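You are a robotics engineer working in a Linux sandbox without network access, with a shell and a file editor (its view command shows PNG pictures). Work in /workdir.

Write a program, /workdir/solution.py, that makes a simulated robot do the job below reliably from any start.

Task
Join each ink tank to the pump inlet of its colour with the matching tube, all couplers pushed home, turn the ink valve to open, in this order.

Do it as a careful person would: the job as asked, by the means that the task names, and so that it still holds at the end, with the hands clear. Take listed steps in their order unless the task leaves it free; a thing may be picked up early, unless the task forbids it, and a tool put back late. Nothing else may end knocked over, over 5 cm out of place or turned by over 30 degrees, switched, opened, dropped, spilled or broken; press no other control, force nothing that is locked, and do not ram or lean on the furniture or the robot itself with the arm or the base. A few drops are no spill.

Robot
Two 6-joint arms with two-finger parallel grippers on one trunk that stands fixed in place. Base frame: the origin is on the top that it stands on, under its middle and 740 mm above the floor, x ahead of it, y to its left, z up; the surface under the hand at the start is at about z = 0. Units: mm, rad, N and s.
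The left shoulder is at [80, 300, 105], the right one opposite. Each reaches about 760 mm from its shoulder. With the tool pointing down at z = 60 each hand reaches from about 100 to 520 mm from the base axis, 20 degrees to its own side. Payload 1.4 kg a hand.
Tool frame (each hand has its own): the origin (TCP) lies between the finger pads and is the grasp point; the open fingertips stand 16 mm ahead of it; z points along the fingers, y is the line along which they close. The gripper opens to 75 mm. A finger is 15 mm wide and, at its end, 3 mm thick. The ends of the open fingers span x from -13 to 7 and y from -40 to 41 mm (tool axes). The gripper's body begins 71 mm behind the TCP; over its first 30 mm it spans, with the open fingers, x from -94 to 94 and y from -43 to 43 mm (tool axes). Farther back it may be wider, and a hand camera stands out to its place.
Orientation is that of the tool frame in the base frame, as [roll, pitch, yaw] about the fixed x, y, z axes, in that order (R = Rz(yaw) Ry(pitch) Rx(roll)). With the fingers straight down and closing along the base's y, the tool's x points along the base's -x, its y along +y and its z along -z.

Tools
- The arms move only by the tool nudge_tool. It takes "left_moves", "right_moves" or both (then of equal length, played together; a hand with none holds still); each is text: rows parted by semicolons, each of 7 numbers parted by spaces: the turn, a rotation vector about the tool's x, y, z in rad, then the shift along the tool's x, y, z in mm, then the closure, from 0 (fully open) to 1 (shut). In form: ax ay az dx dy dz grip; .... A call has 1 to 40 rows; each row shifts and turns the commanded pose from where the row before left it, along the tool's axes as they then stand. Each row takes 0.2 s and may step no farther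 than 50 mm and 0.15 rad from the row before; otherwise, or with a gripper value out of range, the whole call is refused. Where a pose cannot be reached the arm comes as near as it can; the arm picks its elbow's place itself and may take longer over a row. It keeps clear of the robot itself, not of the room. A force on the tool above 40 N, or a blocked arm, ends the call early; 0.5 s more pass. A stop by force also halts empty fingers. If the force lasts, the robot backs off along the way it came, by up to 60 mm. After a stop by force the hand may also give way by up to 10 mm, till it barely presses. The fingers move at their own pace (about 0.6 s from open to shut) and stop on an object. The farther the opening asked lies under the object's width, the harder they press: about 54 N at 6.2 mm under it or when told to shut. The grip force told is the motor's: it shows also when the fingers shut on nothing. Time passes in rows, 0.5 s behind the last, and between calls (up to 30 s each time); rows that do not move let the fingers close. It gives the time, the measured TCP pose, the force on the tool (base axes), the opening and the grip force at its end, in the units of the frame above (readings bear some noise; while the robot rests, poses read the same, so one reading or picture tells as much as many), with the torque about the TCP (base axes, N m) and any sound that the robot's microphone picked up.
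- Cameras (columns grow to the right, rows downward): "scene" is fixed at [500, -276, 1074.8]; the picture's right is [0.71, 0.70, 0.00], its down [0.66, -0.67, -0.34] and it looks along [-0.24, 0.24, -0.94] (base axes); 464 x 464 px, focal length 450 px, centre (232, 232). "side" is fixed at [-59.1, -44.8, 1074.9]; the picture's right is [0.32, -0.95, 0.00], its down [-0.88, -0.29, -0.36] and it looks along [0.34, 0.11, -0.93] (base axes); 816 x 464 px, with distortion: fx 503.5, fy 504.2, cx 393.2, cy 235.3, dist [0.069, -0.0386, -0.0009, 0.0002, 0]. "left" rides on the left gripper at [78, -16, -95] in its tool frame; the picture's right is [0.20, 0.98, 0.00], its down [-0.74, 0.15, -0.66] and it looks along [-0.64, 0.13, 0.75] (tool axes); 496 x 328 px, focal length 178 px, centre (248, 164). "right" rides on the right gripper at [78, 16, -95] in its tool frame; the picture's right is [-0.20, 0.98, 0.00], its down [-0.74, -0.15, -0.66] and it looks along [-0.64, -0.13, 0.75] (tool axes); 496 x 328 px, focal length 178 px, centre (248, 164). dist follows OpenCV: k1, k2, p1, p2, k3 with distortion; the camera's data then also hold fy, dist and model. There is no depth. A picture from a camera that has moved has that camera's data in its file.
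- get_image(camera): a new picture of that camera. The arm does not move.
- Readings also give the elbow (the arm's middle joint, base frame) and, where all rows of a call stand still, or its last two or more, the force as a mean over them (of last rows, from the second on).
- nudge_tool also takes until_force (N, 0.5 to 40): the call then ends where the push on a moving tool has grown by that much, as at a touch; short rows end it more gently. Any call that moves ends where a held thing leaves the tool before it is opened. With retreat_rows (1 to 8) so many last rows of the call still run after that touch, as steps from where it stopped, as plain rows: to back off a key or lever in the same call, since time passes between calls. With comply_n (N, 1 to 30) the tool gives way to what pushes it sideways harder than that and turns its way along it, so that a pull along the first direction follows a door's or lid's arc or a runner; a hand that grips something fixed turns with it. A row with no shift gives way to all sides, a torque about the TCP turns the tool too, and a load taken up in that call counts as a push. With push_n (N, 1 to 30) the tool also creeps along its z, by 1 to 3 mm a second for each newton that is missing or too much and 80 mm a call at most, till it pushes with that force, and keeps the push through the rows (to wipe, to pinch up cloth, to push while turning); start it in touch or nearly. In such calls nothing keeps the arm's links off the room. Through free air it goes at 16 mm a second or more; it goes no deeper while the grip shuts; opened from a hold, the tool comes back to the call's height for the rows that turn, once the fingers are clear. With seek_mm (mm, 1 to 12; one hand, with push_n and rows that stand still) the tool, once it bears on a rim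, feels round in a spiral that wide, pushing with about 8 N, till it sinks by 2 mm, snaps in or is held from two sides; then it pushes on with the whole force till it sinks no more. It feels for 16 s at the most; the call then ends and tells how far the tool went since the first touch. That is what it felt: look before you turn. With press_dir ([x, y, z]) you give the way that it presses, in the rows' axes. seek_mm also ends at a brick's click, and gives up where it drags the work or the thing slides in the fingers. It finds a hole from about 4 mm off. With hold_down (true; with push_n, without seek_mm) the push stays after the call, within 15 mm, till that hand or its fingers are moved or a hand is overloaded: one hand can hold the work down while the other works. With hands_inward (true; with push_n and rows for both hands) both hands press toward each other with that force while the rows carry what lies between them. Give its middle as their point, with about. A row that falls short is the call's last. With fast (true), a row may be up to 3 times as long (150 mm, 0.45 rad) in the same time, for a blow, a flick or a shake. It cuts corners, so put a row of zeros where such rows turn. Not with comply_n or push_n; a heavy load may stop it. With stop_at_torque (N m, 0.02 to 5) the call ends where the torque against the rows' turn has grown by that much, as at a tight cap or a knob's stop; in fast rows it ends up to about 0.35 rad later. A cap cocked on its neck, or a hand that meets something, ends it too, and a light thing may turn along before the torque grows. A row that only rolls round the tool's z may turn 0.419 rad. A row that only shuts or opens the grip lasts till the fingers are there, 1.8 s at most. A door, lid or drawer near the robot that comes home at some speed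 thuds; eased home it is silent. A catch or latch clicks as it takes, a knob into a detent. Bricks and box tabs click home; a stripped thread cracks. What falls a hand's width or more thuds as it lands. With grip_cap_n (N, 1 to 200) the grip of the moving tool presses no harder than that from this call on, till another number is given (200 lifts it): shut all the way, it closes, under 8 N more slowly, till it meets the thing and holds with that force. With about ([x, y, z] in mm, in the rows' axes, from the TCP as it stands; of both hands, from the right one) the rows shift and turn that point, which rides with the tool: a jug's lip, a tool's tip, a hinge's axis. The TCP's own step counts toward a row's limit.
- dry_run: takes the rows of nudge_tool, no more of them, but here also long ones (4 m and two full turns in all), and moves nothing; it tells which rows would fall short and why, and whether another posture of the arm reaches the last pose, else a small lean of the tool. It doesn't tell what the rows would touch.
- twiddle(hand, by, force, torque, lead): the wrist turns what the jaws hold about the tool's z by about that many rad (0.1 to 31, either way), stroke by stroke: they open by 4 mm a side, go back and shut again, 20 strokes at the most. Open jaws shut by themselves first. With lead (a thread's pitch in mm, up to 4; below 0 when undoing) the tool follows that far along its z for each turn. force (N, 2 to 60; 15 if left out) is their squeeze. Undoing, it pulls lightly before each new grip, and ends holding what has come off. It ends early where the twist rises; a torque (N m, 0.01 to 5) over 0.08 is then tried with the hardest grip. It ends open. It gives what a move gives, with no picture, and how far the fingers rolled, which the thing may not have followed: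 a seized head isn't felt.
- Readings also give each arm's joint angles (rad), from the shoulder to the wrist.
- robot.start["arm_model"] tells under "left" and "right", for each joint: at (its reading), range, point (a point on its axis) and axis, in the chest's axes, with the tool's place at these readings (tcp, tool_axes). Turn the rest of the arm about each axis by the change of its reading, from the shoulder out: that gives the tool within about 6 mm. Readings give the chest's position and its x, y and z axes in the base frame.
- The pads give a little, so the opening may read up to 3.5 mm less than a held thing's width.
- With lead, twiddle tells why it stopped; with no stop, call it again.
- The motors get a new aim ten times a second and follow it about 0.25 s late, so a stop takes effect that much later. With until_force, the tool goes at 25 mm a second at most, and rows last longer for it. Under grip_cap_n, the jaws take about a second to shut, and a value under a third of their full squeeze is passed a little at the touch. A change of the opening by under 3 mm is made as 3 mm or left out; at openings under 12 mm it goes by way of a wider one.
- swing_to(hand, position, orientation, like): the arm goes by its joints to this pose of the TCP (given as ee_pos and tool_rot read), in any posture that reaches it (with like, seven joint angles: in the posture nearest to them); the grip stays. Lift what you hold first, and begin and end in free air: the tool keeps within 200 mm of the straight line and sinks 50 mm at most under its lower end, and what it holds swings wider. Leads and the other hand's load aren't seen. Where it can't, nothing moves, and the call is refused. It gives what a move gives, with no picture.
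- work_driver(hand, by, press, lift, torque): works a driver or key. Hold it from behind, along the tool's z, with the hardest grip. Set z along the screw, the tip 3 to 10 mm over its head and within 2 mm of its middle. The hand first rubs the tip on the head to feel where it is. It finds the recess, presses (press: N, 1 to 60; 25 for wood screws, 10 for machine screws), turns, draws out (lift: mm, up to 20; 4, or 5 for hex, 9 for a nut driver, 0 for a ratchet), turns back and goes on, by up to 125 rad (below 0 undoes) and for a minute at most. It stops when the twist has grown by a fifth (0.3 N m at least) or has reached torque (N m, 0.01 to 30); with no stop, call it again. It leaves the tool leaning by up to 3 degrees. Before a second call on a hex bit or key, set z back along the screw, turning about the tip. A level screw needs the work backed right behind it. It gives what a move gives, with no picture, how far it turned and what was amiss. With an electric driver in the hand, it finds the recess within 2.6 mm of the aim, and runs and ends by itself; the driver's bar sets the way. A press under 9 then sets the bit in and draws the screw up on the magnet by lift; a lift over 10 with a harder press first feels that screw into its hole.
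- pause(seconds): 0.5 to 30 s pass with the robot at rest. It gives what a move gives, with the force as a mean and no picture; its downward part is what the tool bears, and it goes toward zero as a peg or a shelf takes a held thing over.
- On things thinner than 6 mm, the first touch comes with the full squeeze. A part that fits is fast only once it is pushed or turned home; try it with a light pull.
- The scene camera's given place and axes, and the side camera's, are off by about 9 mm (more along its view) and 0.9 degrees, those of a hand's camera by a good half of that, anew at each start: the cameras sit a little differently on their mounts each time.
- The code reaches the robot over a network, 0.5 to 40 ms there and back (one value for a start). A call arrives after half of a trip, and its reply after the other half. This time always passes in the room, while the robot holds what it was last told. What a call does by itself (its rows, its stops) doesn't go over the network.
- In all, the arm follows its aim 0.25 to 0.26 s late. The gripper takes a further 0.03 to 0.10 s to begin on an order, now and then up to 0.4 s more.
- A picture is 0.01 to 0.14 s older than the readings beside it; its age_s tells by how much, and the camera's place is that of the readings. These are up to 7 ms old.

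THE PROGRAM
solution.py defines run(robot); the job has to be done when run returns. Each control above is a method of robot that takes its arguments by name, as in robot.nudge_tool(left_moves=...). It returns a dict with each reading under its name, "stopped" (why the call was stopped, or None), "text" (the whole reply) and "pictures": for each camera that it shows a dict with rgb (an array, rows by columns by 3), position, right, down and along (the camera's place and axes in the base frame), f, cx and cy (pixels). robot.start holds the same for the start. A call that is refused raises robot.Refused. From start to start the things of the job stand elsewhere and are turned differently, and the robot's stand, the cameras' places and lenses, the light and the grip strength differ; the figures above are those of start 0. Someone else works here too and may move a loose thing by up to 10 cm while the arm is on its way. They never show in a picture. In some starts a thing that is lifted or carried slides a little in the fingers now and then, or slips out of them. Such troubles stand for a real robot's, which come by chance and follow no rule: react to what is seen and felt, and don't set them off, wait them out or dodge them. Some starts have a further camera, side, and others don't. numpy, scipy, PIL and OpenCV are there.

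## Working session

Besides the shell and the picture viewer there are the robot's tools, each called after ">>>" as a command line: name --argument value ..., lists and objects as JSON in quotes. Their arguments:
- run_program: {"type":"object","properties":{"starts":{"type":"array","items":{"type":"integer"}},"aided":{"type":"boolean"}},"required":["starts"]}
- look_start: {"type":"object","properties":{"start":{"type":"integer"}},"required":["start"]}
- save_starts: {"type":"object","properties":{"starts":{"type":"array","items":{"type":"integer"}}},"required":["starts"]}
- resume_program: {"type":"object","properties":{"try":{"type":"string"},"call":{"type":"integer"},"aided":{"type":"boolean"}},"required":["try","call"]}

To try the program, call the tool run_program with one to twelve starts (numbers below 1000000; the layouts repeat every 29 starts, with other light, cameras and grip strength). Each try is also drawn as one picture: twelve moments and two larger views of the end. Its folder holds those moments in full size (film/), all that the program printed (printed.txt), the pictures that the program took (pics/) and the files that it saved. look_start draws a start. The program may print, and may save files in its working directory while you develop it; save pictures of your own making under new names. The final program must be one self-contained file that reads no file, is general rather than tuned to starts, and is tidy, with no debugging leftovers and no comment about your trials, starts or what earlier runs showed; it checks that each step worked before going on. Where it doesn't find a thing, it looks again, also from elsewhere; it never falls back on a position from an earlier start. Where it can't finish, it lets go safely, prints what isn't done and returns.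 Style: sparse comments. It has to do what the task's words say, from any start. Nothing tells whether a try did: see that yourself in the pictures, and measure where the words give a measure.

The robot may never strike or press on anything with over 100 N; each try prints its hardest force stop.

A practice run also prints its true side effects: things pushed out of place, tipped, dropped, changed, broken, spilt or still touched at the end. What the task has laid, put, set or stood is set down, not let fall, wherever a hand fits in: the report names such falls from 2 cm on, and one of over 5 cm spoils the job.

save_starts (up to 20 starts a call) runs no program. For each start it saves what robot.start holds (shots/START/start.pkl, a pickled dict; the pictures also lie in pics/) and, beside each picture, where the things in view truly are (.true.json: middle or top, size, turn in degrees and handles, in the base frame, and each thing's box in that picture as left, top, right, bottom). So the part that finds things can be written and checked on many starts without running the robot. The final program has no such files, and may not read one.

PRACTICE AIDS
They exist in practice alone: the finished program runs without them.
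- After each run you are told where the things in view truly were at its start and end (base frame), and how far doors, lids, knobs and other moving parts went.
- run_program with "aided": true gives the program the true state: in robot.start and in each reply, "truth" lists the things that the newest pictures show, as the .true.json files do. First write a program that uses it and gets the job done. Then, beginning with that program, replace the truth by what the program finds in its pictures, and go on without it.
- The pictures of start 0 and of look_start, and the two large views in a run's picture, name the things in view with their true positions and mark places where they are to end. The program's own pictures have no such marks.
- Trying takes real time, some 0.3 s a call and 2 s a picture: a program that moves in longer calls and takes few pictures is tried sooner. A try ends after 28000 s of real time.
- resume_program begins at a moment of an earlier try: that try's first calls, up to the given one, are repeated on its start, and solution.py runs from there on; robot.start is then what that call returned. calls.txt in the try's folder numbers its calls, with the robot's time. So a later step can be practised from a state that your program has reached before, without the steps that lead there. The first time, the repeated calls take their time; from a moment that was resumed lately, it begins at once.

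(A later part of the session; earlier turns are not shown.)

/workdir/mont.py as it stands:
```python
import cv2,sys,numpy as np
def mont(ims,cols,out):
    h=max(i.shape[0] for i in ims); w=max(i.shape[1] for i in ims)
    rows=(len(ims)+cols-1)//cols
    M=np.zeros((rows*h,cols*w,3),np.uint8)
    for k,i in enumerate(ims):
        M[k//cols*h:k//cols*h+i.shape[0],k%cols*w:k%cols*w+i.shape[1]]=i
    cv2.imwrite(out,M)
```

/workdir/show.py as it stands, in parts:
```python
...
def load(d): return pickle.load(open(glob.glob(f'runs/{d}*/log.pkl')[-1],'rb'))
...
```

```bash
cd /workdir; cat src/b_view.py
```

```text
def sample(image, uv):
    flat = np.asarray(uv, np.float32).reshape(-1, 2)
    grid = np.zeros((len(flat) // 1024 + 1, 1024, 2), np.float32)
    grid.reshape(-1, 2)[:len(flat)] = np.clip(flat, -9999, 9999)
    values = cv2.remap(image, grid, None, cv2.INTER_LINEAR, borderMode=cv2.BORDER_REPLICATE)
    return values.reshape(-1, *image.shape[2:])[:len(flat)].reshape(*uv.shape[:-1], *image.shape[2:])


def above(value, limit, width):
    return np.clip(0.5 + (value - limit) / width, 0, 1)


def likeness(tone, kind):
    """How much (0 to 1) tones look like a kind of surface; see View.tone."""
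    red, blue, light = np.moveaxis(tone, -1, 0)
    if kind == "cyan":
        return above(-red, 0.2, 0.16) * above(blue, 0.11, 0.08)
    if kind == "magenta":
        return above(red, 0.52, 0.24) * above(blue, 0.17, 0.14)
    if kind == "yellow":
        return above(-blue, 0.3, 0.2) * above(red, 0.05, 0.1) * above(-red, -0.6, 0.2)
    if kind == "green":
        return above(-blue, 0.13, 0.1) * above(-red, 0.03, 0.1)
    if kind == "red":
        return above(red, 0.6, 0.3) * above(-blue, -0.13, 0.12)
    if kind == "face":
        return (above(-abs(red - 0.1), -0.16, 0.06) * above(-abs(blue - 0.11), -0.1, 0.04)
                * above(-light, 0.2, 0.1))
    if kind == "black":
        return above(-abs(red - 0.15), -0.25, 0.08) * above(-abs(blue), -0.15, 0.08) * above(-light, 0.6, 0.3)
    neutral = above(-abs(red - 0.21), -0.15, 0.08) * above(-abs(blue), -0.14, 0.08)
    if kind == "white":
        return neutral * above(light, -0.45, 0.3)
    return neutral


class View:
    """One hand-camera picture, with the camera's pose in the panel frame."""

    def __init__(self, picture, camera, mount, opening):
        self.rgb = picture["rgb"].astype(np.float32)
        self.focal = picture["f"]
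        self.centre = np.array([picture["cx"], picture["cy"]]) - 0.5
        self.size = np.array(self.rgb.shape[1::-1])
        self.camera, self.mount, self.opening = camera, mount, opening
        self.hand = self.hand_mask()
        self.table = self.table_colour()
        self.tones = self.tone(cv2.GaussianBlur(self.rgb, (0, 0), 0.6))
        self.maps = {}

    @property
    def tool(self):
        return self.camera @ inv(self.mount)

    def project(self, points, camera=None):
        camera = self.camera if camera is None else camera
        local = (points - camera[:3, 3]) @ camera[:3, :3]
        return local[..., :2] / np.maximum(local[..., 2:], 1) * self.focal + self.centre

    def rays(self, uv, camera=None):
        camera = self.camera if camera is None else camera
        flat = (np.asarray(uv, float) - self.centre) / self.focal
        return np.concatenate([flat, np.ones_like(flat[..., :1])], -1) @ camera[:3, :3].T

    def inside(self, uv, border=3):
        return np.all((uv > border) & (uv < self.size - 1 - border), -1)

    def clear(self, uv, border=3):
        return self.inside(uv, border) & (sample(self.hand, uv) < 0.5)

    def hand_mask(self):
        mask = np.zeros(self.rgb.shape[:2], np.uint8)
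        fingers = [(FINGER + Y * self.opening / 2) * [1, side, 1] for side in (1, -1)]
        for part in fingers + [GRIPPER_BODY]:
            outline = cv2.convexHull(self.project(part, self.mount).round().astype(np.int32))
            cv2.fillConvexPoly(mask, outline, 1)
        return cv2.dilate(mask, np.ones((3, 3))).astype(np.float32)

    def table_colour(self):
        uv = np.stack(np.meshgrid(*(np.arange(2, n, 4) for n in self.size)), -1)
        rays, eye = self.rays(uv), self.camera[:3, 3]
        reach = -eye[2] / np.minimum(rays[..., 2], -1e-3)
        spot = eye + rays * reach[..., None]
        on_table = (abs(spot[..., 0] + 200) < 185) & (abs(spot[..., 1]) < 480) & self.clear(uv)
        pixels = self.rgb[uv[..., 1], uv[..., 0]]
        return np.median(pixels[on_table] if on_table.sum() > 50 else pixels[:15].reshape(-1, 3), 0)

    def tone(self, rgb):
        """Log red/green, log blue/green and log green, each relative to the table top."""
        r, g, b = np.moveaxis(np.log((rgb + 8) / (self.table + 8)), -1, 0)
        return np.stack([r - g, b - g, g], -1)

    def map(self, kind):
        if kind not in self.maps:
            self.maps[kind] = likeness(self.tones, kind).astype(np.float32)
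        return self.maps[kind]

    def edges(self, uv, normals, reach, fits, gap=2.5):
        """Looks along each normal for the sharpest edge whose inner and outer tones fit."""
        w = int(gap * 2)
        steps = np.arange(-reach - gap, reach + gap + 0.01, 0.5)
        line = sample(self.rgb, uv[:, None] + normals[:, None] * steps[:, None])
        tones, n = self.tone(line), len(steps)
        ahead, behind = line[:, w + 2:n - w + 2], line[:, w - 2:n - w - 2]
        visible = np.linalg.norm(np.sqrt(ahead + 8) - np.sqrt(behind + 8), axis=-1) > 0.6
        slope = np.linalg.norm((ahead / 255) ** 2.2 - (behind / 255) ** 2.2, axis=-1)
        score = slope * visible * fits(tones[:, :-2 * w], tones[:, 2 * w:])
        rows, best = np.arange(len(uv)), np.clip(score.argmax(1), 1, score.shape[1] - 2)
        before, peak, after = (slope[rows, best + k] for k in (-1, 0, 1))
        found = (score[rows, best] > 0) & (peak >= before) & (peak >= after)
        offset = steps[w + best] + 0.25 * (before - after) / np.minimum(before - 2 * peak + after, -1e-9)
        return found, uv + normals * offset[:, None]


def find_mount(views, nominal):
    """Places the camera on the gripper from where the open fingertips show."""
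    light = np.sort([(v.rgb.mean(2) / v.table.mean()) ** 2.2 for v in views], 0)[-1].astype(np.float32)
    view, rays = views[0], []
    spread = view.opening + 2 * FINGERTIP[1]
    along, across = np.meshgrid(np.arange(-30, 22, 0.25), np.arange(-22, 22, 0.25), indexing="ij")
    for side in (-1, 1):
        tip = np.array([FINGERTIP[0], side * spread / 2, FINGERTIP[2]])
        uv = view.project(tip, nominal)
        ahead = unit(view.project(tip + Z, nominal) - uv)
        grid = uv + along[..., None] * ahead + across[..., None] * [-ahead[1], ahead[0]]
        patch = sample(light, grid)
        dark = patch < (np.percentile(patch, 4) + np.percentile(patch[along > 0], 30)) / 2
        labels = cv2.connectedComponents(dark.astype(np.uint8))[1]
        finger = labels == np.bincount(labels[0], dark[0]).argmax()
        end = along[finger].max()
        middle = across[finger & (along > end - 3)].mean()
        rays.append(view.rays(uv + end * ahead + middle * np.array([-ahead[1], ahead[0]]), nominal))
    lengths = np.linalg.lstsq(np.c_[-rays[0], rays[1]], Y * spread, rcond=None)[0]
    tips = np.array(rays) * lengths[:, None]
    place = FINGERTIP * [1, 0, 1] - tips.mean(0)
    misfit = np.linalg.norm(tips[1] - tips[0] - Y * spread)
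    if misfit > 2.5 or np.linalg.norm(place - nominal[:3, 3]) > 20:
        return None
    return pose(nominal[:3, :3], place)


def face_outline():
    """Points on the rings and box edges of the face: place, outward normal, ring or -1."""
    angles = np.arange(24) * np.pi / 12
    spokes = np.c_[0 * angles, np.cos(angles), np.sin(angles)]
    parts = [(socket_at(i) + spokes * RING_R, spokes, i) for i in range(len(SOCKET_Y))]
    lines = [((-PUMP_HALF, FOOT), (PUMP_HALF, FOOT), -Z, 24), ((-PUMP_HALF, PUMP_TOP), (PUMP_HALF, PUMP_TOP), Z, 24)]
    for side in (1, -1):
        lines += [((side * RACK_IN, FOOT), (side * RACK_OUT, FOOT), -Z, 20),
                  ((side * RACK_OUT, 0), (side * RACK_OUT, RACK_TOP), side * Y, 12),
                  ((side * PUMP_HALF, 0), (side * PUMP_HALF, PUMP_TOP), side * Y, 8)]
    for start, end, normal, count in lines:
        parts.append((np.linspace((0, *start), (0, *end), count + 2)[1:-1], np.tile(normal, (count, 1)), -1))
    return (np.vstack([p[0] for p in parts]), np.vstack([p[1] for p in parts]),
            np.concatenate([np.full(len(p[0]), p[2]) for p in parts]))


FACE_POINTS, FACE_NORMALS, FACE_RING = face_outline()


def ring_edge(inner, outer, colour):
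    brighter = inner[..., 2] - outer[..., 2]
    if colour == "white":
        return (likeness(inner, "neutral") > 0.5) & (brighter > 0.3)
    if colour == "black":
        return (abs(inner[..., 0] - 0.17) < 0.2) & (abs(inner[..., 1] - 0.04) < 0.12) & (brighter < -0.2)
    return likeness(inner, colour) > 0.5


def track_face(view, colours, prior, spread, reaches=(6, 4, 2.5, 2)):
    """Fits the camera pose to the face's edges. Returns (pose, information) or None."""
    camera, rings = view.camera, np.array([colours[i] if i >= 0 else "" for i in FACE_RING], object)

    def fits(inner, outer):
        good = (likeness(inner, "face") > 0.5) & (outer[..., 2] > inner[..., 2] + 0.18) & (rings == "")[:, None]
        for colour in COLOURS:
            rows = (rings == colour) | (rings == "any")
            good[rows] |= ring_edge(inner[rows], outer[rows], colour) & (likeness(outer[rows], "face") > 0.5)
        return good

    for reach in reaches:
        uv = view.project(FACE_POINTS, camera)
        normals = unit(view.project(FACE_POINTS + np.cross(FACE_NORMALS, X), camera) - uv)[:, ::-1] * [1, -1]
        stretch = ((view.project(FACE_POINTS + FACE_NORMALS, camera) - uv) * normals).sum(1)
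        normals *= np.sign(stretch)[:, None]
        usable = view.clear(uv, 4) & (abs(stretch) > 0.3) & ((FACE_POINTS - camera[:3, 3]) @ camera[:3, 2] > 20)
        found, seen = view.edges(uv, normals, reach, fits)
        found &= usable
        if found.sum() < 30:
            return None

        def misses(trial):
            return ((view.project(FACE_POINTS[found], trial) - seen[found]) * normals[found]).sum(1)

        def cost(step):
            trial = nudged(camera, step)
            return np.r_[softened(misses(trial), reach / 5) / 0.5, difference(trial, prior) / spread]

        fit = least_squares(cost, np.zeros(6), x_scale=[1] * 3 + [0.01] * 3, max_nfev=12)
        camera = nudged(camera, fit.x)
    close = abs(misses(camera)) < 0.7
    on_rings = (close & (FACE_RING[found] >= 0)).sum()
    if on_rings < 20 or on_rings < 0.25 * (usable & (FACE_RING >= 0)).sum() or close.mean() < 0.65:
        return None
    return camera, fit.jac[:-6].T @ fit.jac[:-6]


def ring_scores(view, y, z):
    """For a grid on the face: per colour, how well a ring of it fits at each place."""
    grid = np.stack(np.meshgrid(0.0, y, z, indexing="ij"), -1)[0]
    uv = view.project(grid)
    clear = view.clear(uv).astype(np.float32)
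    radius = np.hypot(*np.mgrid[-20:21, -20:21])
    band, around = (((radius > a) & (radius < b)).astype(np.float32) for a, b in ((5.5, 11), (16, 19.5)))

    def mean(values, kernel):
        return cv2.filter2D(values * clear, -1, kernel / kernel.sum())

    light = sample(view.tones, uv)[..., 2]
    face = mean(sample(view.map("face"), uv), around)
    brighter = mean(light, band) - mean(light, around)
    scores = []
    for colour in COLOURS:
        if colour in ("black", "white"):
            contrast = above(brighter, 0.4, 0.3) if colour == "white" else above(-brighter, 0.25, 0.2)
        else:
            contrast = 1
        scores.append(mean(sample(view.map("neutral" if colour == "white" else colour), uv), band) * contrast * face)
    return np.array(scores)


def find_face(view):
    """Finds the row of sockets from a rough camera pose. Returns a better one or None."""
    y, z = np.arange(-480.0, 480), np.arange(-20.0, 110)
    score = cv2.GaussianBlur(ring_scores(view, y, z).max(0), (0, 0), 1.5)
    peaks = np.argwhere((score == cv2.dilate(score, np.ones((25, 25)))) & (score > 0.4))
    spots = y[peaks[:, 0]] + 1j * z[peaks[:, 1]]
    best, matches = 0, None
    for (a, b), (i, j) in itertools.product(itertools.permutations(spots, 2),
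                                            itertools.combinations(range(len(SOCKET_Y)), 2)):
        scale = (a - b) / (SOCKET_Y[i] - SOCKET_Y[j])
        if abs(scale - 1) > 0.25:
            continue
        gaps = abs((a + scale * (SOCKET_Y - SOCKET_Y[i]))[:, None] - spots)
        support = np.clip(1 - (gaps.min(1) / 9) ** 2, 0, 1).sum()
        if support > best:
            best, matches = support, [(k, spots[row.argmin()]) for k, row in enumerate(gaps) if row.min() < 9]
    if best < 6:
        return None
    sockets = np.array([socket_at(k) for k, _ in matches])
    seen = view.project(np.array([[0, spot.real, spot.imag] for _, spot in matches]))
    start = shifted(view.camera, Y * np.median([SOCKET_Y[k] - spot.real for k, spot in matches]))
    fit = least_squares(lambda s: np.r_[(view.project(sockets, nudged(start, s)) - seen).ravel(),
                                        s / [30, 30, 8, 0.06, 0.04, 0.06]], np.zeros(6), loss="soft_l1")
    return nudged(start, fit.x)


def read_colours(views):
    """The colour of each socket, or None if one of them is in doubt."""
    y, z = np.arange(-330.0, 331), SOCKET_Z + np.arange(-22, 23)
    places = (SOCKET_Y - y[0]).astype(int)
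    score = np.max([ring_scores(view, y, z)[:, places, 22] for view in views], 0).T
    colours = [None] * len(SOCKET_Y)
    for group in (INLETS, OUTLETS):
        for row, column in zip(*linear_sum_assignment(-score[list(group)])):
            if score[group[row], column] < 0.3:
                return None
            colours[group[row]] = COLOURS[column]
    return colours
```

```bash
cd /workdir; cat src/c_coupler.py
```

```text
class Coupler:
    """Middle of the body, and the axis from tail to nose."""

    def __init__(self, colour, centre, axis, quality=0.0):
        self.colour, self.centre, self.axis, self.quality = colour, np.asarray(centre, float), axis, quality

    @property
    def yaw(self):
        return np.arctan2(self.axis[1], self.axis[0])

    def at(self, along):
        return self.centre + np.multiply.outer(along, self.axis)

    def moved(self, t):
        return Coupler(self.colour, carry(t, self.centre), t[:3, :3] @ self.axis, self.quality)

    def nudged(self, step):
        return Coupler(self.colour, self.centre + step[:3], rot(step[3:6]) @ self.axis)

    def outline(self, view, ends, count):
        """Offsets from the centre, and normals in the picture, along the silhouette of a round part."""
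        side = unit(np.cross(self.axis, view.camera[:3, 1]))
        angles = np.arange(48) * np.pi / 24
        circle = np.outer(np.cos(angles), side) + np.outer(np.sin(angles), np.cross(side, self.axis))
        rims = np.vstack([along * self.axis + radius * circle for along, radius in ends])
        uv = view.project(self.centre + rims)
        hull = cv2.convexHull(uv.astype(np.float32), clockwise=False, returnPoints=False)[:, 0]
        hull = np.r_[hull, hull[0]]
        runs = np.diff(uv[hull], axis=0)
        marks = np.r_[0, np.cumsum(np.linalg.norm(runs, axis=1))]
        places = (np.arange(count) + 0.5) * marks[-1] / count
        offsets = np.stack([np.interp(places, marks, rims[hull, k]) for k in range(3)], -1)
        return offsets, unit(runs[np.searchsorted(marks, places) - 1][:, ::-1] * [1, -1]), uv[hull]


BODY = ((-BODY_HALF, BODY_R), (BODY_HALF, BODY_R))
TAIL = ((TAIL_END, TAIL_R - 0.5), (-BODY_HALF, TAIL_R + 0.4))


def lying_score(view, colour, centres, axes):
    """How well a coupler of this colour, at each of these places, explains the picture."""
    sight = unit(centres - view.camera[:3, 3])
    across = unit(np.cross(axes, sight))
    slant = (axes * sight).sum(-1, keepdims=True)
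    bulge = np.minimum(4.5 * abs(slant) / np.sqrt(1 - slant ** 2), 25)[..., None]

    def mean(kind, alongs, sides, beyond=0):
        along, side = (np.ravel(g)[:, None] for g in np.meshgrid(alongs, sides))
        along = along + beyond * np.sign(along) * bulge
        uv = view.project(centres[:, None] + along * axes[:, None] + side * across[:, None])
        return (sample(view.map(kind), uv) * view.clear(uv, 0)).reshape(len(centres), len(sides), -1)

    body = mean(colour, (-11, -5, 0, 6, 12), (-5, 0, 5)).mean((1, 2))
    flanks = mean(colour, (-11, -4, 4, 11), (-10.5, 10.5)).mean((1, 2))
    ends = mean(colour, (-17.5, 17.5), (-6.5, 6.5), 1).mean((1, 2))
    tube = (mean(colour, (-27, -31, -35), (-1.5, 0, 1.5)).max(1) - mean(colour, (29, 33, 37), (0,))[:, 0]).mean(1)
    tail = (mean("white", (-18, -20), (-1.5, 1.5)) - mean("white", (18, 20), (-1.5, 1.5), 0.5)).mean((1, 2))
    return body - 0.7 * flanks - 0.4 * ends + 0.2 * tube + 0.2 * tail


def best_lying(view, colour, centre, yaws, along, across):
    yaw, ahead, aside = (np.ravel(g) for g in np.meshgrid(yaws, along, across))
    axes = np.c_[np.cos(yaw), np.sin(yaw), 0 * yaw]
    centres = centre + ahead[:, None] * axes + aside[:, None] * np.cross(Z, axes)
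    score = lying_score(view, colour, centres, axes)
    best = score.argmax()
    return Coupler(colour, centres[best], axes[best], score[best])


def fit_coupler(view, coupler, priors, reaches=(4, 2.5, 2), held=False):
    """Fits the silhouettes of body and tail. The quality is the share of the body's that is seen."""
    colour = coupler.colour

    def body_edge(inner, outer):
        good = likeness(inner, colour) - likeness(outer, colour) > 0.45
        if colour == "black":
            good |= (likeness(inner, colour) > 0.5) & (outer[..., 2] > inner[..., 2] + 0.3)
        return good

    def tail_edge(inner, outer):
        return (likeness(inner, "neutral") > 0.5) & (likeness(outer, "white") < likeness(inner, "white") - 0.4)

    for reach in reaches:
        offsets, normals, _ = coupler.outline(view, BODY, 64)
        tail_offsets, tail_normals, tail_hull = coupler.outline(view, TAIL, 24)
        uv, tail_uv = view.project(coupler.centre + offsets), view.project(coupler.centre + tail_offsets)
        hull = tail_hull.astype(np.float32)
        usable = np.array([cv2.pointPolygonTest(hull, tuple(map(float, p)), True) < -1 for p in uv])
        usable &= view.inside(uv) if held else view.clear(uv)
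        found, seen = view.edges(uv, normals, reach, body_edge, 2)
        found &= usable
        tail_found, tail_seen = view.edges(tail_uv, tail_normals, min(reach, 2.5), tail_edge, 1.5)
        tail_found &= (view.camera[:3, 3] - coupler.centre) @ coupler.axis > 0
        tail_found &= view.inside(tail_uv) if held else view.clear(tail_uv)
        offsets, normals, seen = (np.r_[a[found], b[tail_found]] for a, b in
                                  ((offsets, tail_offsets), (normals, tail_normals), (seen, tail_seen)))
        if len(offsets) < 12:
            return Coupler(colour, coupler.centre, coupler.axis)

        def misses(step):
            return ((view.project(coupler.centre + step[:3] + offsets @ rot(step[3:]).T) - seen) * normals).sum(1)

        def cost(step):
            return np.r_[softened(misses(step), reach / 4) / 0.6, priors(coupler.nudged(step)),
                         100 * step[3:] @ coupler.axis]

        step = least_squares(cost, np.zeros(6), x_scale=[1] * 3 + [0.03] * 3, max_nfev=12).x
        close = abs(misses(step)) < 0.9
        coupler = coupler.nudged(step)
    coupler.quality = close[:found.sum()].sum() / max(usable.sum(), 40)
    coupler.dbg = (seen, close, found.sum())
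    return coupler


def on_table(coupler):
    return [(coupler.centre[2] - BODY_R) / 1.2, coupler.axis[2] / 0.04]


def lying_couplers(view, colour, limits):
    """The couplers of a colour that lie within limits (x0, x1, y0, y1) on the table."""
    x, y = np.arange(limits[0], limits[1], 1.5), np.arange(limits[2], limits[3], 1.5)
    grid = np.stack(np.meshgrid(x, y, BODY_R, indexing="ij"), -1)[:, :, 0]
    uv = view.project(grid)
    eye = view.camera[:3, 3]
    near = (np.linalg.norm(grid - eye, axis=-1) < 380) & ((grid - eye) @ view.camera[:3, 2] > 40)
    blobs = cv2.GaussianBlur(sample(view.map(colour), uv) * view.clear(uv, 0) * near, (0, 0), 3)
    blobs = blobs - 0.5 * cv2.GaussianBlur(blobs, (0, 0), 10)
    peaks = np.argwhere((blobs == cv2.dilate(blobs, np.ones((9, 9)))) & (blobs > 0.42))
    found = []
    for peak in sorted(map(tuple, peaks), key=lambda p: -blobs[p])[:10]:
        rough = best_lying(view, colour, grid[peak], np.arange(24) * np.pi / 12, np.arange(-9, 10, 3), (-2, 0, 2))
        rough = best_lying(view, colour, rough.centre, rough.yaw + np.arange(-3, 4) * 0.06,
                           np.arange(-2, 3), (-1, 0, 1))
        if rough.quality < 0.6:
            continue
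        coupler = fit_coupler(view, rough, on_table, (2.5, 2))
        if coupler.quality > 0.35 and abs(wrap(coupler.yaw - rough.yaw)) < 0.4:
            coupler.rough = rough.quality
            coupler.quality *= rough.quality
            found.append(coupler)
    return distinct(found)


def distinct(couplers):
    kept = []
    for coupler in sorted(couplers, key=lambda c: -c.quality):
        if all(np.linalg.norm((coupler.centre - other.centre)[:2]) > 14 for other in kept):
            kept.append(coupler)
    return kept




def held_contour(eye, centres, axes, opening):
    """Edges of held couplers in the tool frame: points, tangents, and which of them show.

    In order: rear rim (24), foot of the tail (9), far rim (9), sides (6).
    """
    centres, axes = centres[:, None], axes[:, None]
    top = unit(np.cross(np.cross(axes, eye - centres), axes))
    side = np.cross(axes, top)

    def arc(along, radius, angles):
        cos, sin = np.cos(angles)[:, None], np.sin(angles)[:, None]
        return centres + along * axes + radius * (cos * top + sin * side), cos * side - sin * top

    height = ((eye - centres) * top).sum(-1, keepdims=True)
    graze = np.minimum(BODY_R / height, 1)
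    flanks = [(centres + np.array([-7, 0, 7])[:, None] * axes + BODY_R * (graze * top + s * np.sqrt(1 - graze ** 2) * side),
               axes.repeat(3, 1)) for s in (1, -1)]
    parts = [arc(-BODY_HALF, BODY_R, np.arange(24) * np.pi / 12), arc(-BODY_HALF, TAIL_R, np.linspace(-1.5, 1.5, 9)),
             arc(BODY_HALF, BODY_R, np.linspace(-1.1, 1.1, 9))] + flanks
    points, tangents = (np.concatenate([p[k] for p in parts], 1) for k in (0, 1))
    share = (FINGER_FRONT - eye[0]) / (points[..., :1] - eye[0])
    crossing = eye + share * (points - eye)
    shown = (share[..., 0] > 1) | (abs(crossing[..., 1]) < opening / 2 - 0.7) | (crossing[..., 2] > FINGERTIP[2])
    rim = (points - eye) * (((centres - eye) * axes).sum(-1, keepdims=True) - BODY_HALF) / ((points - eye) * axes).sum(-1, keepdims=True)
    apart = np.linalg.norm(eye + rim - centres + BODY_HALF * axes, axis=-1) > BODY_R + 1.2
    shown[:, :33] = True
    shown[:, 33:] &= apart[:, 33:]
    return points, tangents, shown


def fit_held(view, held, spread):
    """Finds the coupler between the fingers (tool frame), within about spread (mm, rad) of held."""
    eye, smooth = view.mount[:3, 3], cv2.GaussianBlur(view.rgb, (0, 0), 0.5)

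    def pictured(centres, axes):
        points, tangents, shown = held_contour(eye, centres, axes, view.opening)
        uv = view.project(points, view.mount)
        return uv, unit(view.project(points + 0.1 * tangents, view.mount) - uv)[..., ::-1] * [1, -1], shown

    def strength(centres, axes):
        uv, normals, shown = pictured(centres, axes)
        a, b = sample(smooth, uv + 0.7 * normals), sample(smooth, uv - 0.7 * normals)
        contrast = np.linalg.norm(a - b, axis=-1) / ((a + b).mean(-1) + 30)
        return contrast / (contrast + 0.12), shown

    up = np.cross(Y, held.axis)
    steps = np.stack(np.meshgrid(*(np.arange(-n, n + 0.01, d) for n, d in
                                   ((2.5 * spread[0], 2.0), (2, 0.5), (2.5 * spread[0], 0.5)))), -1).reshape(-1, 3)
    centres = held.centre * [1, 0, 1] + steps @ np.array([held.axis, Y, up])
    score = strength(centres, np.tile(held.axis, (len(steps), 1)))[0][:, :33].mean(1)
    rear = centres[np.argmax(score - 0.004 * (steps ** 2 / [spread[0] ** 2, 1, spread[0] ** 2]).sum(1))] - BODY_HALF * held.axis
    turns = np.arange(-3 * spread[1], 3 * spread[1], 0.008)
    axes = rot(np.outer(turns, Y)) @ held.axis
    score, shown = (part[:, 33:] for part in strength(rear + BODY_HALF * axes, axes))
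    axis = axes[np.argmax((score * shown).sum(1) / (shown.sum(1) + 1) - 0.01 * (turns / spread[1]) ** 2)]
    found = Coupler(held.colour, rear + BODY_HALF * axis, axis)

    for reach in (1.5, 1.0):
        uv, normals, shown = (part[0] for part in pictured(found.centre[None], found.axis[None]))
        good, seen = view.edges(uv, normals, reach, lambda inner, outer: 1, 1.5)
        good &= shown

        def misses(step):
            trial = found.nudged(step)
            return ((pictured(trial.centre[None], trial.axis[None])[0][0] - seen) * normals).sum(1)

        def cost(step):
            trial = found.nudged(step)
            return np.r_[softened(misses(step)[good], 0.4) / 0.4, trial.centre[1], trial.axis[1] / 0.012,
                         (trial.centre - held.centre) / spread[0], (trial.axis - held.axis) / spread[1], 100 * step[3:] @ found.axis]

        step = least_squares(cost, np.zeros(6), x_scale=[1] * 3 + [0.03] * 3, max_nfev=10).x
        close = good & (abs(misses(step)) < 0.6)
        found = found.nudged(step)
    found.quality = close.sum() / shown.sum()
    found.dbg = (seen[good], close[good], close[33:].sum(), shown[33:].sum())
    return found
```

```bash
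cd /workdir; cat src/d_arm.py; cat dev.py; cat ex4.py; cat ex5.py; cat show.py
```

```text
class Arm:
    """One arm: learns how its readings and its soft joints err, and moves in the panel frame."""

    def __init__(self, robot, name):
        self.robot, self.name, self.side = robot, name, SIDES[name]
        start = robot.start
        chest = pose(np.array(start["chest axes"]).T, start["chest position"])
        self.chain = Chain(start["arm_model"][name], chest)
        self.read(start)
        self.mount = inv(self.chain.forward(self.q)) @ camera_pose(start["pictures"][name])
        self.command, self.grip = self.q.copy(), 0.0
        self.model, self.local, self.sightings = np.zeros(15), np.zeros(6), []
        self.colours = ["any"] * len(SOCKET_Y)

    def read(self, reply):
        self.reply, self.opening = reply, reply[self.name + "_opening"]
        turn = Rotation.from_euler("xyz", reply[self.name + "_tool_rot"]).as_matrix()
        joints = np.array(reply[self.name + "_joint angles"])[self.chain.used]
        refined = self.chain.inverse(pose(turn, reply[self.name + "_ee_pos"]), joints)
        self.q = joints if refined is None else refined

    @staticmethod
    def panel(model):
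        return pose(rot(Z * model[8]), (PANEL_X + model[6], model[7], 0))

    def predicted(self, q, model):
        return inv(self.panel(model)) @ self.chain.forward(q + model[:6]) @ nudged(np.eye(4), model[9:])

    @property
    def tool(self):
        return nudged(self.predicted(self.q, self.model), self.local)

    def solve(self, target, q=None, margin=0.03):
        """The joint readings at which the tool would be at the target, or None."""
        flange = self.panel(self.model) @ nudged(target, -self.local) @ inv(nudged(np.eye(4), self.model[9:]))
        q = self.chain.inverse(flange, (self.q if q is None else q) + self.model[:6], -0.3)
        if q is None:
            return None
        q = q - self.model[:6]
        return q if np.all((q > self.chain.low + margin) & (q < self.chain.high - margin)) else None

    def play(self, commands, free=True):
        """Runs through these joint commands. Tells whether the arm got to the end."""
        last, rows, before = self.chain.forward(self.command), [], self.q
        for command in commands:
            target = self.chain.forward(command)
            change = difference(target, last)
            count = int(max(np.linalg.norm(change[:3]) / 48, np.linalg.norm(change[3:]) / 0.145)) + 1
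            for part in between(last, target, count):
                step, last = inv(last) @ part, part
                rows.append(" ".join(f"{v:.5f}" for v in (*rotvec(step[:3, :3]), *step[:3, 3], self.grip)))
        for first in range(0, len(rows), 40):
            self.read(self.robot.nudge_tool(**{self.name + "_moves": ";".join(rows[first:first + 40])}))
            if self.reply["stopped"] or "out of reach" in self.reply["text"]:
                self.command = self.q.copy()
                return False
        self.command = commands[-1]
        if free:
            self.command = self.q + np.clip(self.command - self.q, -2.2 * DEAD_BAND, 2.2 * DEAD_BAND)
        return True

    def path(self, targets, pace):
        """Joint readings along straight lines through the targets, or None."""
        last, q, path = self.tool, self.q, []
        for target in targets:
            change = difference(target, last)
            count = int(max(np.linalg.norm(change[:3]), np.linalg.norm(change[3:]) * 300) / pace) + 1
            for part in between(last, target, count):
                q = self.solve(part, q, -0.05)
                if q is None:
                    return None
                path.append(q)
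            last = target
        return path

    def led(self, path):
        """Commands that run ahead of the path by the joints' dead band."""
        commands, lead, last = [], self.command - self.q, self.q
        for q in path:
            moving = abs(q - last) > 0.002
            lead = np.where(moving, np.sign(q - last) * DEAD_BAND, np.clip(lead, -DEAD_BAND, DEAD_BAND))
            commands.append(np.clip(q + lead, self.chain.low + 0.01, self.chain.high - 0.01))
            last = np.where(moving, q, last)
        return commands

    def move(self, *targets, opening=None, pace=35, free=True):
        path = self.path(targets, pace)
        if path is None:
            raise Trouble(f"the {self.name} arm cannot reach that pose")
        if opening is not None:
            self.grip = 1 - opening / FULL_OPENING
        return self.play(self.led(path), free)

    def set_opening(self, opening):
        self.grip = 1 - opening / FULL_OPENING
        self.play([self.command], free=False)

    def picture(self):
        picture = self.robot.get_image(camera=self.name)["pictures"][self.name]
        return View(picture, self.tool @ self.mount, self.mount, self.opening)

    def sighted(self, q, camera, information):
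        """Refits joint offsets, the panel's place and the hand's seat to the sightings of the face."""
        spread = np.linalg.inv(information + np.diag(1 / (10 * MODEL_SPREAD) ** 2)) + np.diag(MODEL_SPREAD ** 2)
        self.sightings.append((q, camera, np.linalg.inv(np.linalg.cholesky(spread))))
        kept = self.sightings[:8] + self.sightings[8:][-16:]

        def cost(model):
            misses = [weight @ difference(self.predicted(q, model) @ self.mount, seen) for q, seen, weight in kept]
            return np.r_[softened(np.ravel(misses), 2.5), model / MODEL_PRIOR]

        if len(kept) == 1:
            self.model[6:8] += (self.predicted(q, self.model) @ self.mount - camera)[:2, 3]
        self.model = least_squares(cost, self.model, x_scale=MODEL_PRIOR, max_nfev=8).x

    def register(self, view, q):
        """Finds the view's camera pose from the face. Tells whether the face was seen."""
        view.camera = nudged(self.predicted(q, self.model), self.local) @ self.mount
        if not self.sightings:
            view.camera = find_face(view)
            if view.camera is None:
                return False
        wide = len(self.sightings) < 6
        found = track_face(view, self.colours, view.camera, MODEL_SPREAD * 7, (10, 6, 4, 2.5, 2)[not wide:])
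        if found:
            camera, information = found
            self.sighted(q, camera, information)
            expected = self.predicted(q, self.model) @ self.mount
            gain = np.linalg.solve(information + np.diag(1 / MODEL_SPREAD ** 2), information)
            view.camera = nudged(expected, gain @ difference(camera, expected))
            self.local = difference(view.tool, self.predicted(q, self.model))
            view.raw = camera
        return bool(found)

    def look(self):
        view = self.picture()
        view.tracked = self.register(view, self.q)
        return view

    def calibrate(self):
        """Looks over this arm's half of the table. Returns the views that show the face."""
        shots = []
        for y, z, yaw, lean in SURVEY:
            self.move(tool_pose((-145, self.side * y, z), self.side * yaw, lean), opening=FULL_OPENING)
            shots.append((self.picture(), self.q))
        mount = find_mount([view for view, _ in shots], self.mount)
        self.mount = self.mount if mount is None else mount
        views = []
        for view, q in shots[::-1] * 2:
            if view not in views:
                view.mount = self.mount
                view.hand = view.hand_mask()
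                if self.register(view, q):
                    views.append(view)
        return views


import pickle, time
np.set_printoptions(precision=2, suppress=True, linewidth=200)
LOG = []
def out(*a):
    with open('out.txt', 'a') as f: print(*a, file=f)
def dg(d): return np.r_[d[:3], np.degrees(d[3:])]
def cs(c): return f'{c.colour} {c.centre} yaw {np.degrees(c.yaw):.1f} pit {np.degrees(np.arcsin(c.axis[2])):.1f} q {c.quality:.2f}'
def keep(a,v,tag,**k):
    LOG.append(dict(tag=tag,arm=a.name,view=v,q=a.q.copy(),command=a.command.copy(),model=a.model.copy(),local=a.local.copy(),**k))
def dump():
    L=[]
    for e in LOG:
        e=dict(e); v=e.pop('view')
        e.update(rgb=v.rgb.astype('uint8'),camera=v.camera,raw=getattr(v,'raw',None),mount=v.mount,opening=v.opening,f=v.focal,c=v.centre+.5)
        for k,x in e.items():
            if isinstance(x,Coupler): e[k]=(x.colour,x.centre,x.axis,x.quality)
        L.append(e)
    pickle.dump(L,open('log.pkl','wb'))
def grasp_pose(c,lean,back=3):
    T=tool_pose((0,0,0),c.yaw,lean)
    return shifted(T,c.at(-back)-T[:3,:3]@HOLD)
COL='cyan'
def run(robot):
  try: run2(robot)
  finally: dump()
def run2(robot):
    arms=[Arm(robot,n) for n in SIDES]; views=[]
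    for a in arms[::-1]:
        vs=a.calibrate(); views+=vs
        out(a.name,len(vs),'mount',a.mount[:3,3],'model',np.degrees(a.model[:6]),a.model[6:8],np.degrees(a.model[8]),a.model[9:12],np.degrees(a.model[12:]))
        for v in vs: keep(a,v,'survey')
        if a.name=='right': a.move(tool_pose(carry(inv(a.panel(a.model)),(260,a.side*430,150))))
    cols=read_colours(views); out(cols); cols='cyan black magenta black cyan magenta yellow white green white green yellow'.split()
    for a in arms: a.colours=cols
    a=arms[0]
    col=COL
    found=distinct([c for v in views for c in lying_couplers(v,col,(-330,-10,-600,600))])
    for c in found: out(cs(c))
    c=min(found,key=lambda c:c.centre[1]); c.axis=c.axis*np.sign(c.axis[0]); lean=np.radians(42)
    G=grasp_pose(c,lean)
    a.move(shifted(G,[-20,0,90]),opening=32)
    for up in (45,22):
        G=grasp_pose(c,lean)
        a.move(shifted(G,Z*up-8*c.axis)); v=a.look()
        c2=fit_coupler(v,c,lambda k:[(k.centre[2]-BODY_R)/.5,k.axis[2]/.04],(6,4,2.5,2)); out('pre',up,v.tracked,dg(a.local),cs(c2)); keep(a,v,'pre',cp=c2)
        c=c2
    G=grasp_pose(c,lean); a.move(G,pace=8); out('at',dg(difference(a.tool,G)),a.tool[:3,3],(a.command-a.q)*1e3)
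    v=a.look(); keep(a,v,'at',cp=c); out(v.tracked,dg(a.local))
    a.set_opening(0); out('closed',a.opening,a.reply[a.name+'_finger_force'],dg(difference(a.tool,G)))
    held=Coupler(col,c.centre,c.axis).moved(inv(a.tool)); out('guess',cs(held))
    def hold_prior(v):
        Ti=inv(v.tool)
        def f(k):
            k=k.moved(Ti); return [k.centre[1]/.7,k.axis[1]/.015,*((k.centre-held.centre)/3),*((k.axis-held.axis)/.08)]
        return f
    def inhand(tag):
        v=a.look(); k=fit_held(v,held,(2.5,.05)).moved(v.tool); keep(a,v,tag,cp=k); out(tag,v.tracked,dg(a.local),'| nose',k.at(NOSE_END),cs(k),'| inhand',cs(k.moved(inv(v.tool))),a.opening)
        return k.moved(inv(v.tool))
    held=inhand('closed')
    a.move(shifted(a.tool,Z*60),pace=15); held=inhand('lift')
    sock=socket_at([i for i in INLETS if cols[i]==col][0])
    def aim(gap):
        R=tool_pose((0,0,0),0,lean)[:3,:3]; ax=R@held.axis; R=rot(np.cross(ax,X))@R
        return pose(R,sock-X*gap-R@held.at(NOSE_END))
    a.move(shifted(aim(50),Z*30),aim(25),pace=20); h0=held; inhand('g25')
    a.move(aim(8),pace=6); inhand('g8')
    def meas(tag):
        v=a.picture(); a2=(a.model.copy(),a.local.copy(),list(a.sightings)); v.tracked=a.register(v,a.q)
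        keep(a,v,tag,cp=held.moved(v.tool)); r=held.moved(v.tool).at(NOSE_END)-sock
        a.model,a.local,a.sightings=a2
        return r
    off=np.zeros(3)
    for t in range(6):
        a.move(shifted(aim(3),off),pace=6); a.move(shifted(aim(-6),off),pace=2,free=False)
        p=meas('peck'); out('peck',p)
        if p[0]>.7: break
        off-=p*[0,.6,.6]; a.move(shifted(aim(6),p*[0,1,1]),pace=4)
    def snd(): return [l for l in a.reply['text'].split('\n') if 'sound' in l or 'click' in l or 'hear' in l]
    def press(F,pitch=0,yaw=0,n=3):
        nose=held.moved(a.tool).at(NOSE_END)
        R=rot(np.radians([0,-pitch,yaw]))@aim(0)[:3,:3]
        q=a.solve(pose(R,nose-R@held.at(NOSE_END))); T=a.chain.forward(q); arm=T[:3,:3]@held.at(NOSE_END); f=X*F
        c1=q+a.chain.jacobian(q).T@np.r_[f,np.cross(arm,f)]/STIFFNESS
        a.play([a.command+(c1-a.command)*(k+1)/n for k in range(n)],free=False)
        k=held.moved(a.tool); out('push',F,pitch,yaw,'nose',k.at(NOSE_END)-sock,'pit,yaw',np.degrees([k.axis[2],k.axis[1]]),a.reply[a.name+'_wrist_force'],a.reply[a.name+'_ft_torque'],a.reply['stopped'] or '',snd())
    for F,pitch,yaw in [(F,0,0) for F in (6,9,12,15,18,21)]+[(21,p,y) for p,y in ((2,0),(0,2),(-2,0),(0,-2),(4,0),(0,4),(-4,0),(0,-4),(0,0))]:
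        press(F,pitch,yaw); out('       seen',meas('p'))
        if snd(): break
    press(0); inhand('end')
    a.set_opening(28); a.move(shifted(a.tool,[-25,0,30]),pace=10); keep(a,a.look(),'off')
    a.move(tool_pose((-130,sock[1],140),0,0.1),opening=75); keep(a,a.look(),'over')
def run(robot):
  try: run2(robot)
  finally: dump()
def run2(robot):
    pickle.dump(robot.start['truth'],open('truth.pkl','wb'))
    arms=[Arm(robot,n) for n in SIDES]; views=[]
    for a in arms[::-1]:
        m0=a.mount.copy(); vs=a.calibrate(); views+=vs
        out(a.name,len(vs),'mount',(a.mount-m0)[:3,3],'model',np.degrees(a.model[:6]),a.model[6:8],np.degrees(a.model[8]).round(2),a.model[9:12],np.degrees(a.model[12:]))
        for v in vs: keep(a,v,'survey')
        a.move(tool_pose((-100,a.side*30,170),0,.5),tool_pose((10,a.side*30,190),0,.45)); keep(a,a.look(),'valve')
        a.move(tool_pose((-120,a.side*100,170),0,.5),tool_pose(carry(inv(a.panel(a.model)),(260,a.side*430,150)),0,.2))
    out(read_colours(views))
    T=inv(a.chain.forward(a.command))@tool_pose((165,200,30),0,.73)
    r=robot.dry_run(left_moves=' '.join(map(str,[*rotvec(T[:3,:3]),*T[:3,3],0]))); out({k:v for k,v in r.items() if k!='truth'})
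import sys,pickle,glob
exec(''.join(open(f).read() for f in sorted(glob.glob('src/*.py'))))
from mont import mont
np.set_printoptions(precision=2,suppress=True,linewidth=200)
def load(d): return pickle.load(open(glob.glob(f'runs/{d}*/log.pkl')[-1],'rb'))
def mk(e): return View(dict(rgb=e['rgb'],f=e['f'],cx=e['c'][0],cy=e['c'][1]),e['camera'],e['mount'],e['opening'])
def draw(e,crop=None,z=2,marks=True):
    v=mk(e); im=cv2.resize(e['rgb'][...,::-1],None,fx=z,fy=z,interpolation=cv2.INTER_CUBIC)
    def dot(uv,c):
        for p in uv:
            if abs(p).max()<2000: cv2.circle(im,tuple(int(round(x)) for x in (p+.5)*z-.5),1,c,-1)
    if marks:
        dot(v.project(FACE_POINTS[::2]),(0,255,255))
        for key in ('cp','cp2'):
          if e.get(key):
            k=Coupler(*e[key]); dot(v.project(k.centre+k.outline(v,BODY,30)[0]),(0,255,0)); dot(v.project(k.at(np.array([NOSE_END,TAIL_END]))),(0,0,255))
    if crop: im=im[crop[1]*z:crop[3]*z,crop[0]*z:crop[2]*z].copy()
    cv2.putText(im,e['tag'],(3,14),0,.5,(0,0,255),1)
    return im
if __name__=='__main__':
    L=load(sys.argv[1]); idx=eval(sys.argv[2]); crop=eval(sys.argv[3]) if len(sys.argv)>3 else None; z=int(sys.argv[4]) if len(sys.argv)>4 else 1
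    ims=[draw(L[i],crop,z,len(sys.argv)<6) for i in idx]
    mont(ims,max(1,min(len(ims),1500//ims[0].shape[1])),'v/a.png')
```

```bash
cd /workdir; ls runs | tail -30; cat runs/017_start55/out.txt; cat mont.py; ls runs/017_start55; cat runs/017_start55/calls.txt | head -50
```

```text
005_start4
006_start2
007_start3
008_start16
008_start21
008_start25
008_start28
008_start6
008_start8
009_start6
010_start8
011_start8
012_start8
013_start8
014_start8
015_start8
016_start16
016_start8
017_start29
017_start31
017_start34
017_start36
017_start38
017_start41
017_start43
017_start45
017_start48
017_start50
017_start52
017_start55
right 6 mount [ 2.27  2.21 -3.94] model [ 0.01  0.3   0.89  1.1   1.03 -0.15] [ -4.5  -13.72] -0.46 [ 0.04  0.18 -0.43] [ 0.28 -0.46 -0.03]
left 6 mount [-3.04 -3.67 -0.37] model [-0.   -0.11  1.01  1.34 -0.24 -0.4 ] [-6.9  -8.44] 0.31 [ 0.39 -0.27 -0.19] [-0.49 -0.55  0.05]
['cyan', 'black', 'magenta', 'black', 'cyan', 'magenta', 'yellow', 'white', 'green', 'white', 'green', 'yellow']
{'stopped': None, 'text': "left hand would fall short: row 1 (row 1: the arm would meet the robot's body; short by 170.0 mm and 0.314 rad; another posture of the arm reaches the last pose)", 'left hand would fall short': "row 1 (row 1: the arm would meet the robot's body; short by 170.0 mm and 0.314 rad; another posture of the arm reaches the last pose)", 'pictures': {}}
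import cv2,sys,numpy as np
def mont(ims,cols,out):
    h=max(i.shape[0] for i in ims); w=max(i.shape[1] for i in ims)
    rows=(len(ims)+cols-1)//cols
    M=np.zeros((rows*h,cols*w,3),np.uint8)
    for k,i in enumerate(ims):
        M[k//cols*h:k//cols*h+i.shape[0],k%cols*w:k%cols*w+i.shape[1]]=i
    cv2.imwrite(out,M)
calls.txt
film
film.png
log.pkl
out.txt
pics
printed.txt
solution.py
truth.pkl
1 1.0 s nudge_tool
2 1.0 s get_image
3 2.9 s nudge_tool
4 3.0 s get_image
5 4.9 s nudge_tool
6 4.9 s get_image
7 6.9 s nudge_tool
8 7.0 s get_image
9 8.9 s nudge_tool
10 8.9 s get_image
11 10.4 s nudge_tool
12 10.5 s get_image
13 12.8 s nudge_tool
14 12.9 s get_image
15 16.6 s nudge_tool
16 17.5 s nudge_tool
17 17.5 s get_image
18 19.5 s nudge_tool
19 19.6 s get_image
20 21.5 s nudge_tool
21 21.5 s get_image
22 23.5 s nudge_tool
23 23.5 s get_image
24 25.4 s nudge_tool
25 25.4 s get_image
26 27.0 s nudge_tool
27 27.0 s get_image
28 29.5 s nudge_tool
29 29.5 s get_image
30 33.1 s nudge_tool
31 33.5 s dry_run
```

View /workdir/start0/pics/000_scene.png

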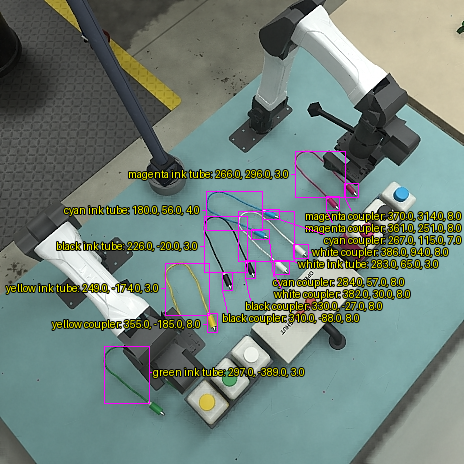

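```bash
cd /workdir; for s in 29 31 34 36 38 41 43 45 48 50 52 55; do echo $s; head -3 runs/017_start$s/out.txt | cut -c1-200; done; python3 show.py 017_start55 "range(14)" None 1 x; python3 -c "
import pickle
t=pickle.load(open('runs/017_start55/truth.pkl','rb'))
print(type(t)); print(t if not isinstance(t,list) else t[:3])"
```

```text
29
right 6 mount [-0.77  0.93 -6.3 ] model [ 0.02  0.4   0.19 -0.41  0.11  3.47] [ 3.   -8.19] -0.24 [ 0.29  0.16 -0.14] [-0.3  -0.58  0.04]
left 6 mount [ 1.66  0.41 -9.62] model [ 0.02  0.37  0.48 -0.66  0.38 -2.17] [ 3.78 -6.53] 0.35 [ 0.33 -0.21 -0.2 ] [-0.06 -0.97  0.07]
31
right 6 mount [ 4.15  4.17 -4.57] model [ 0.03  0.05  0.06 -1.38  0.53  0.59] [  8.28 -11.58] -0.38 [ 0.29  0.14 -0.11] [ 0.08 -0.12 -0.01]
left 6 mount [ 3.5  -2.65  2.31] model [ 0.04  0.32 -0.12 -2.28  0.18 -0.5 ] [12.83 -8.02] 0.31 [ 0.47 -0.04 -0.15] [ 0.01 -0.43  0.02]
34
right 6 mount [-6.56 -2.25  5.83] model [ 0.05  0.04 -0.13 -2.36  1.76 -3.84] [ 13.4  -17.06] -0.55 [ 0.41  0.07 -0.03] [-0.06 -0.3  -0.08]
left 6 mount [-4.72 -1.65 -0.19] model [-0.    0.22  0.19 -1.78 -2.1   0.75] [  5.79 -15.73] -0.35 [ 0.41 -0.1  -0.1 ] [ 0.02 -0.77  0.  ]
36
right 6 mount [1.7 7.2 0.8] model [ 0.01  0.37  0.43  1.39  0.49 -2.46] [ -5.14 -63.  ] -0.36 [ 0.39  0.14 -0.4 ] [-0.21 -0.63 -0.07]
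left 6 mount [-3.87  1.26  1.19] model [ 0.01  0.    0.64  0.49 -0.07  2.36] [ -1.36 -60.37] 0.35 [ 0.36 -0.27 -0.25] [ 0.13 -0.7   0.  ]
38
right 6 mount [-3.36 -3.67  0.56] model [ 0.05 -0.    0.78  0.52  2.76 -2.74] [  0.99 -20.69] -1.09 [ 0.14  0.2  -0.33] [ 0.26 -0.38 -0.08]
left 6 mount [-0.33 -7.38 -5.9 ] model [ 0.04  0.47  0.11 -0.42  1.65 -0.47] [ 5.54 -4.17] 0.7 [ 0.25 -0.17 -0.23] [ 0.   -0.83  0.04]
41
right 6 mount [ 3.88  0.54 -6.71] model [ 0.   -0.04  0.76  0.47 -0.26 -2.33] [ -3.73 -11.23] -0.17 [ 0.34  0.14 -0.22] [-0.24 -0.51 -0.06]
left 6 mount [ 1.11  1.66 -1.63] model [ 0.03  0.01  0.23 -2.05  0.52 -1.31] [10.76 -7.31] 0.35 [ 0.5  -0.13 -0.14] [ 0.31 -0.65  0.04]
43
right 6 mount [4.5  1.29 1.71] model [ 0.01  0.08  0.66  0.64  0.42 -0.42] [ -2.78 -12.47] -0.39 [ 0.31  0.08 -0.26] [ 0.17 -0.16 -0.02]
left 6 mount [ 1.24  0.49 -2.64] model [ 0.05  0.41  0.28  0.85  2.64 -0.59] [ 2.36 -1.7 ] 1.07 [ 0.46 -0.16 -0.26] [ 0.07 -0.98  0.04]
45
right 6 mount [-3.62  6.31 -3.75] model [ 0.03 -0.07  0.29 -1.95  0.73 -0.21] [   8.83 -112.17] -0.22 [ 0.5   0.06 -0.13] [-0.17 -0.76 -0.01]
left 6 mount [-10.33   3.52   8.53] model [ 0.01  0.24  0.51  1.2   1.11 -1.38] [  -1.73 -105.7 ] 0.54 [ 0.42 -0.05 -0.25] [ 0.01 -0.69  0.03]
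48
right 6 mount [-1.48 -2.34 -2.27] model [ 0.02  0.43  0.18 -0.3   0.29 -2.44] [  2.9  -13.77] -0.32 [ 0.27  0.12 -0.45] [ 0.38 -0.56 -0.06]
left 6 mount [-3.9  -2.34  1.39] model [ 0.03  0.4   0.29  0.03  1.38 -2.16] [ 3.36 -3.75] 0.6 [ 0.38 -0.08 -0.24] [-0.16 -0.55  0.05]
50
right 6 mount [-0.95  2.    2.86] model [0.05 0.11 1.33 3.14 3.59 1.01] [ -9.32 -21.08] -1.59 [ 0.11  0.22 -0.36] [ 0.44 -0.23 -0.02]
left 6 mount [-2.28  2.83  0.75] model [ 0.05  0.69 -0.22 -2.62 -0.78  0.3 ] [15.8  -9.86] 0.49 [ 0.44 -0.05 -0.01] [-0.14 -0.88  0.  ]
52
right 6 mount [-0.61  2.56  3.69] model [ 0.    0.19  0.36 -0.32 -1.02  1.39] [ 0.59 -6.92] -0.01 [ 0.31  0.15 -0.26] [ 0.04 -0.33  0.  ]
left 6 mount [-1.91 -1.52  2.28] model [ 0.05 -0.31  0.37 -1.48  1.18 -0.45] [ 8.65 -4.77] 0.75 [ 0.37 -0.06  0.04] [-0.19  0.05  0.02]
55
right 6 mount [ 2.27  2.21 -3.94] model [ 0.01  0.3   0.89  1.1   1.03 -0.15] [ -4.5  -13.72] -0.46 [ 0.04  0.18 -0.43] [ 0.28 -0.46 -0.03]
left 6 mount [-3.04 -3.67 -0.37] model [-0.   -0.11  1.01  1.34 -0.24 -0.4 ] [-6.9  -8.44] 0.31 [ 0.39 -0.27 -0.19] [-0.49 -0.55  0.05]
['cyan', 'black', 'magenta', 'black', 'cyan', 'magenta', 'yellow', 'white', 'green', 'white', 'green', 'yellow']
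<class 'list'>
[{'name': 'magenta ink tube', 'centre': [261.0, 301.0, 3.0], 'corners': [[344.0, 285.0, 7.0], [333.0, 348.0, 7.0], [202.0, 314.0, 2.0], [213.0, 265.0, 2.0]], 'top_z': 7.0}, {'name': 'magenta coupler', 'centre': [354.0, 351.0, 8.0], 'size': [15.0, 15.0, 47.0], 'yaw': -80.0, 'tilt': 90, 'foot_top_z': [0.0, 15.0]}, {'name': 'magenta coupler', 'centre': [365.0, 288.0, 8.0], 'size': [15.0, 15.0, 47.0], 'yaw': -80.0, 'tilt': 90, 'foot_top_z': [0.0, 15.0]}]
```

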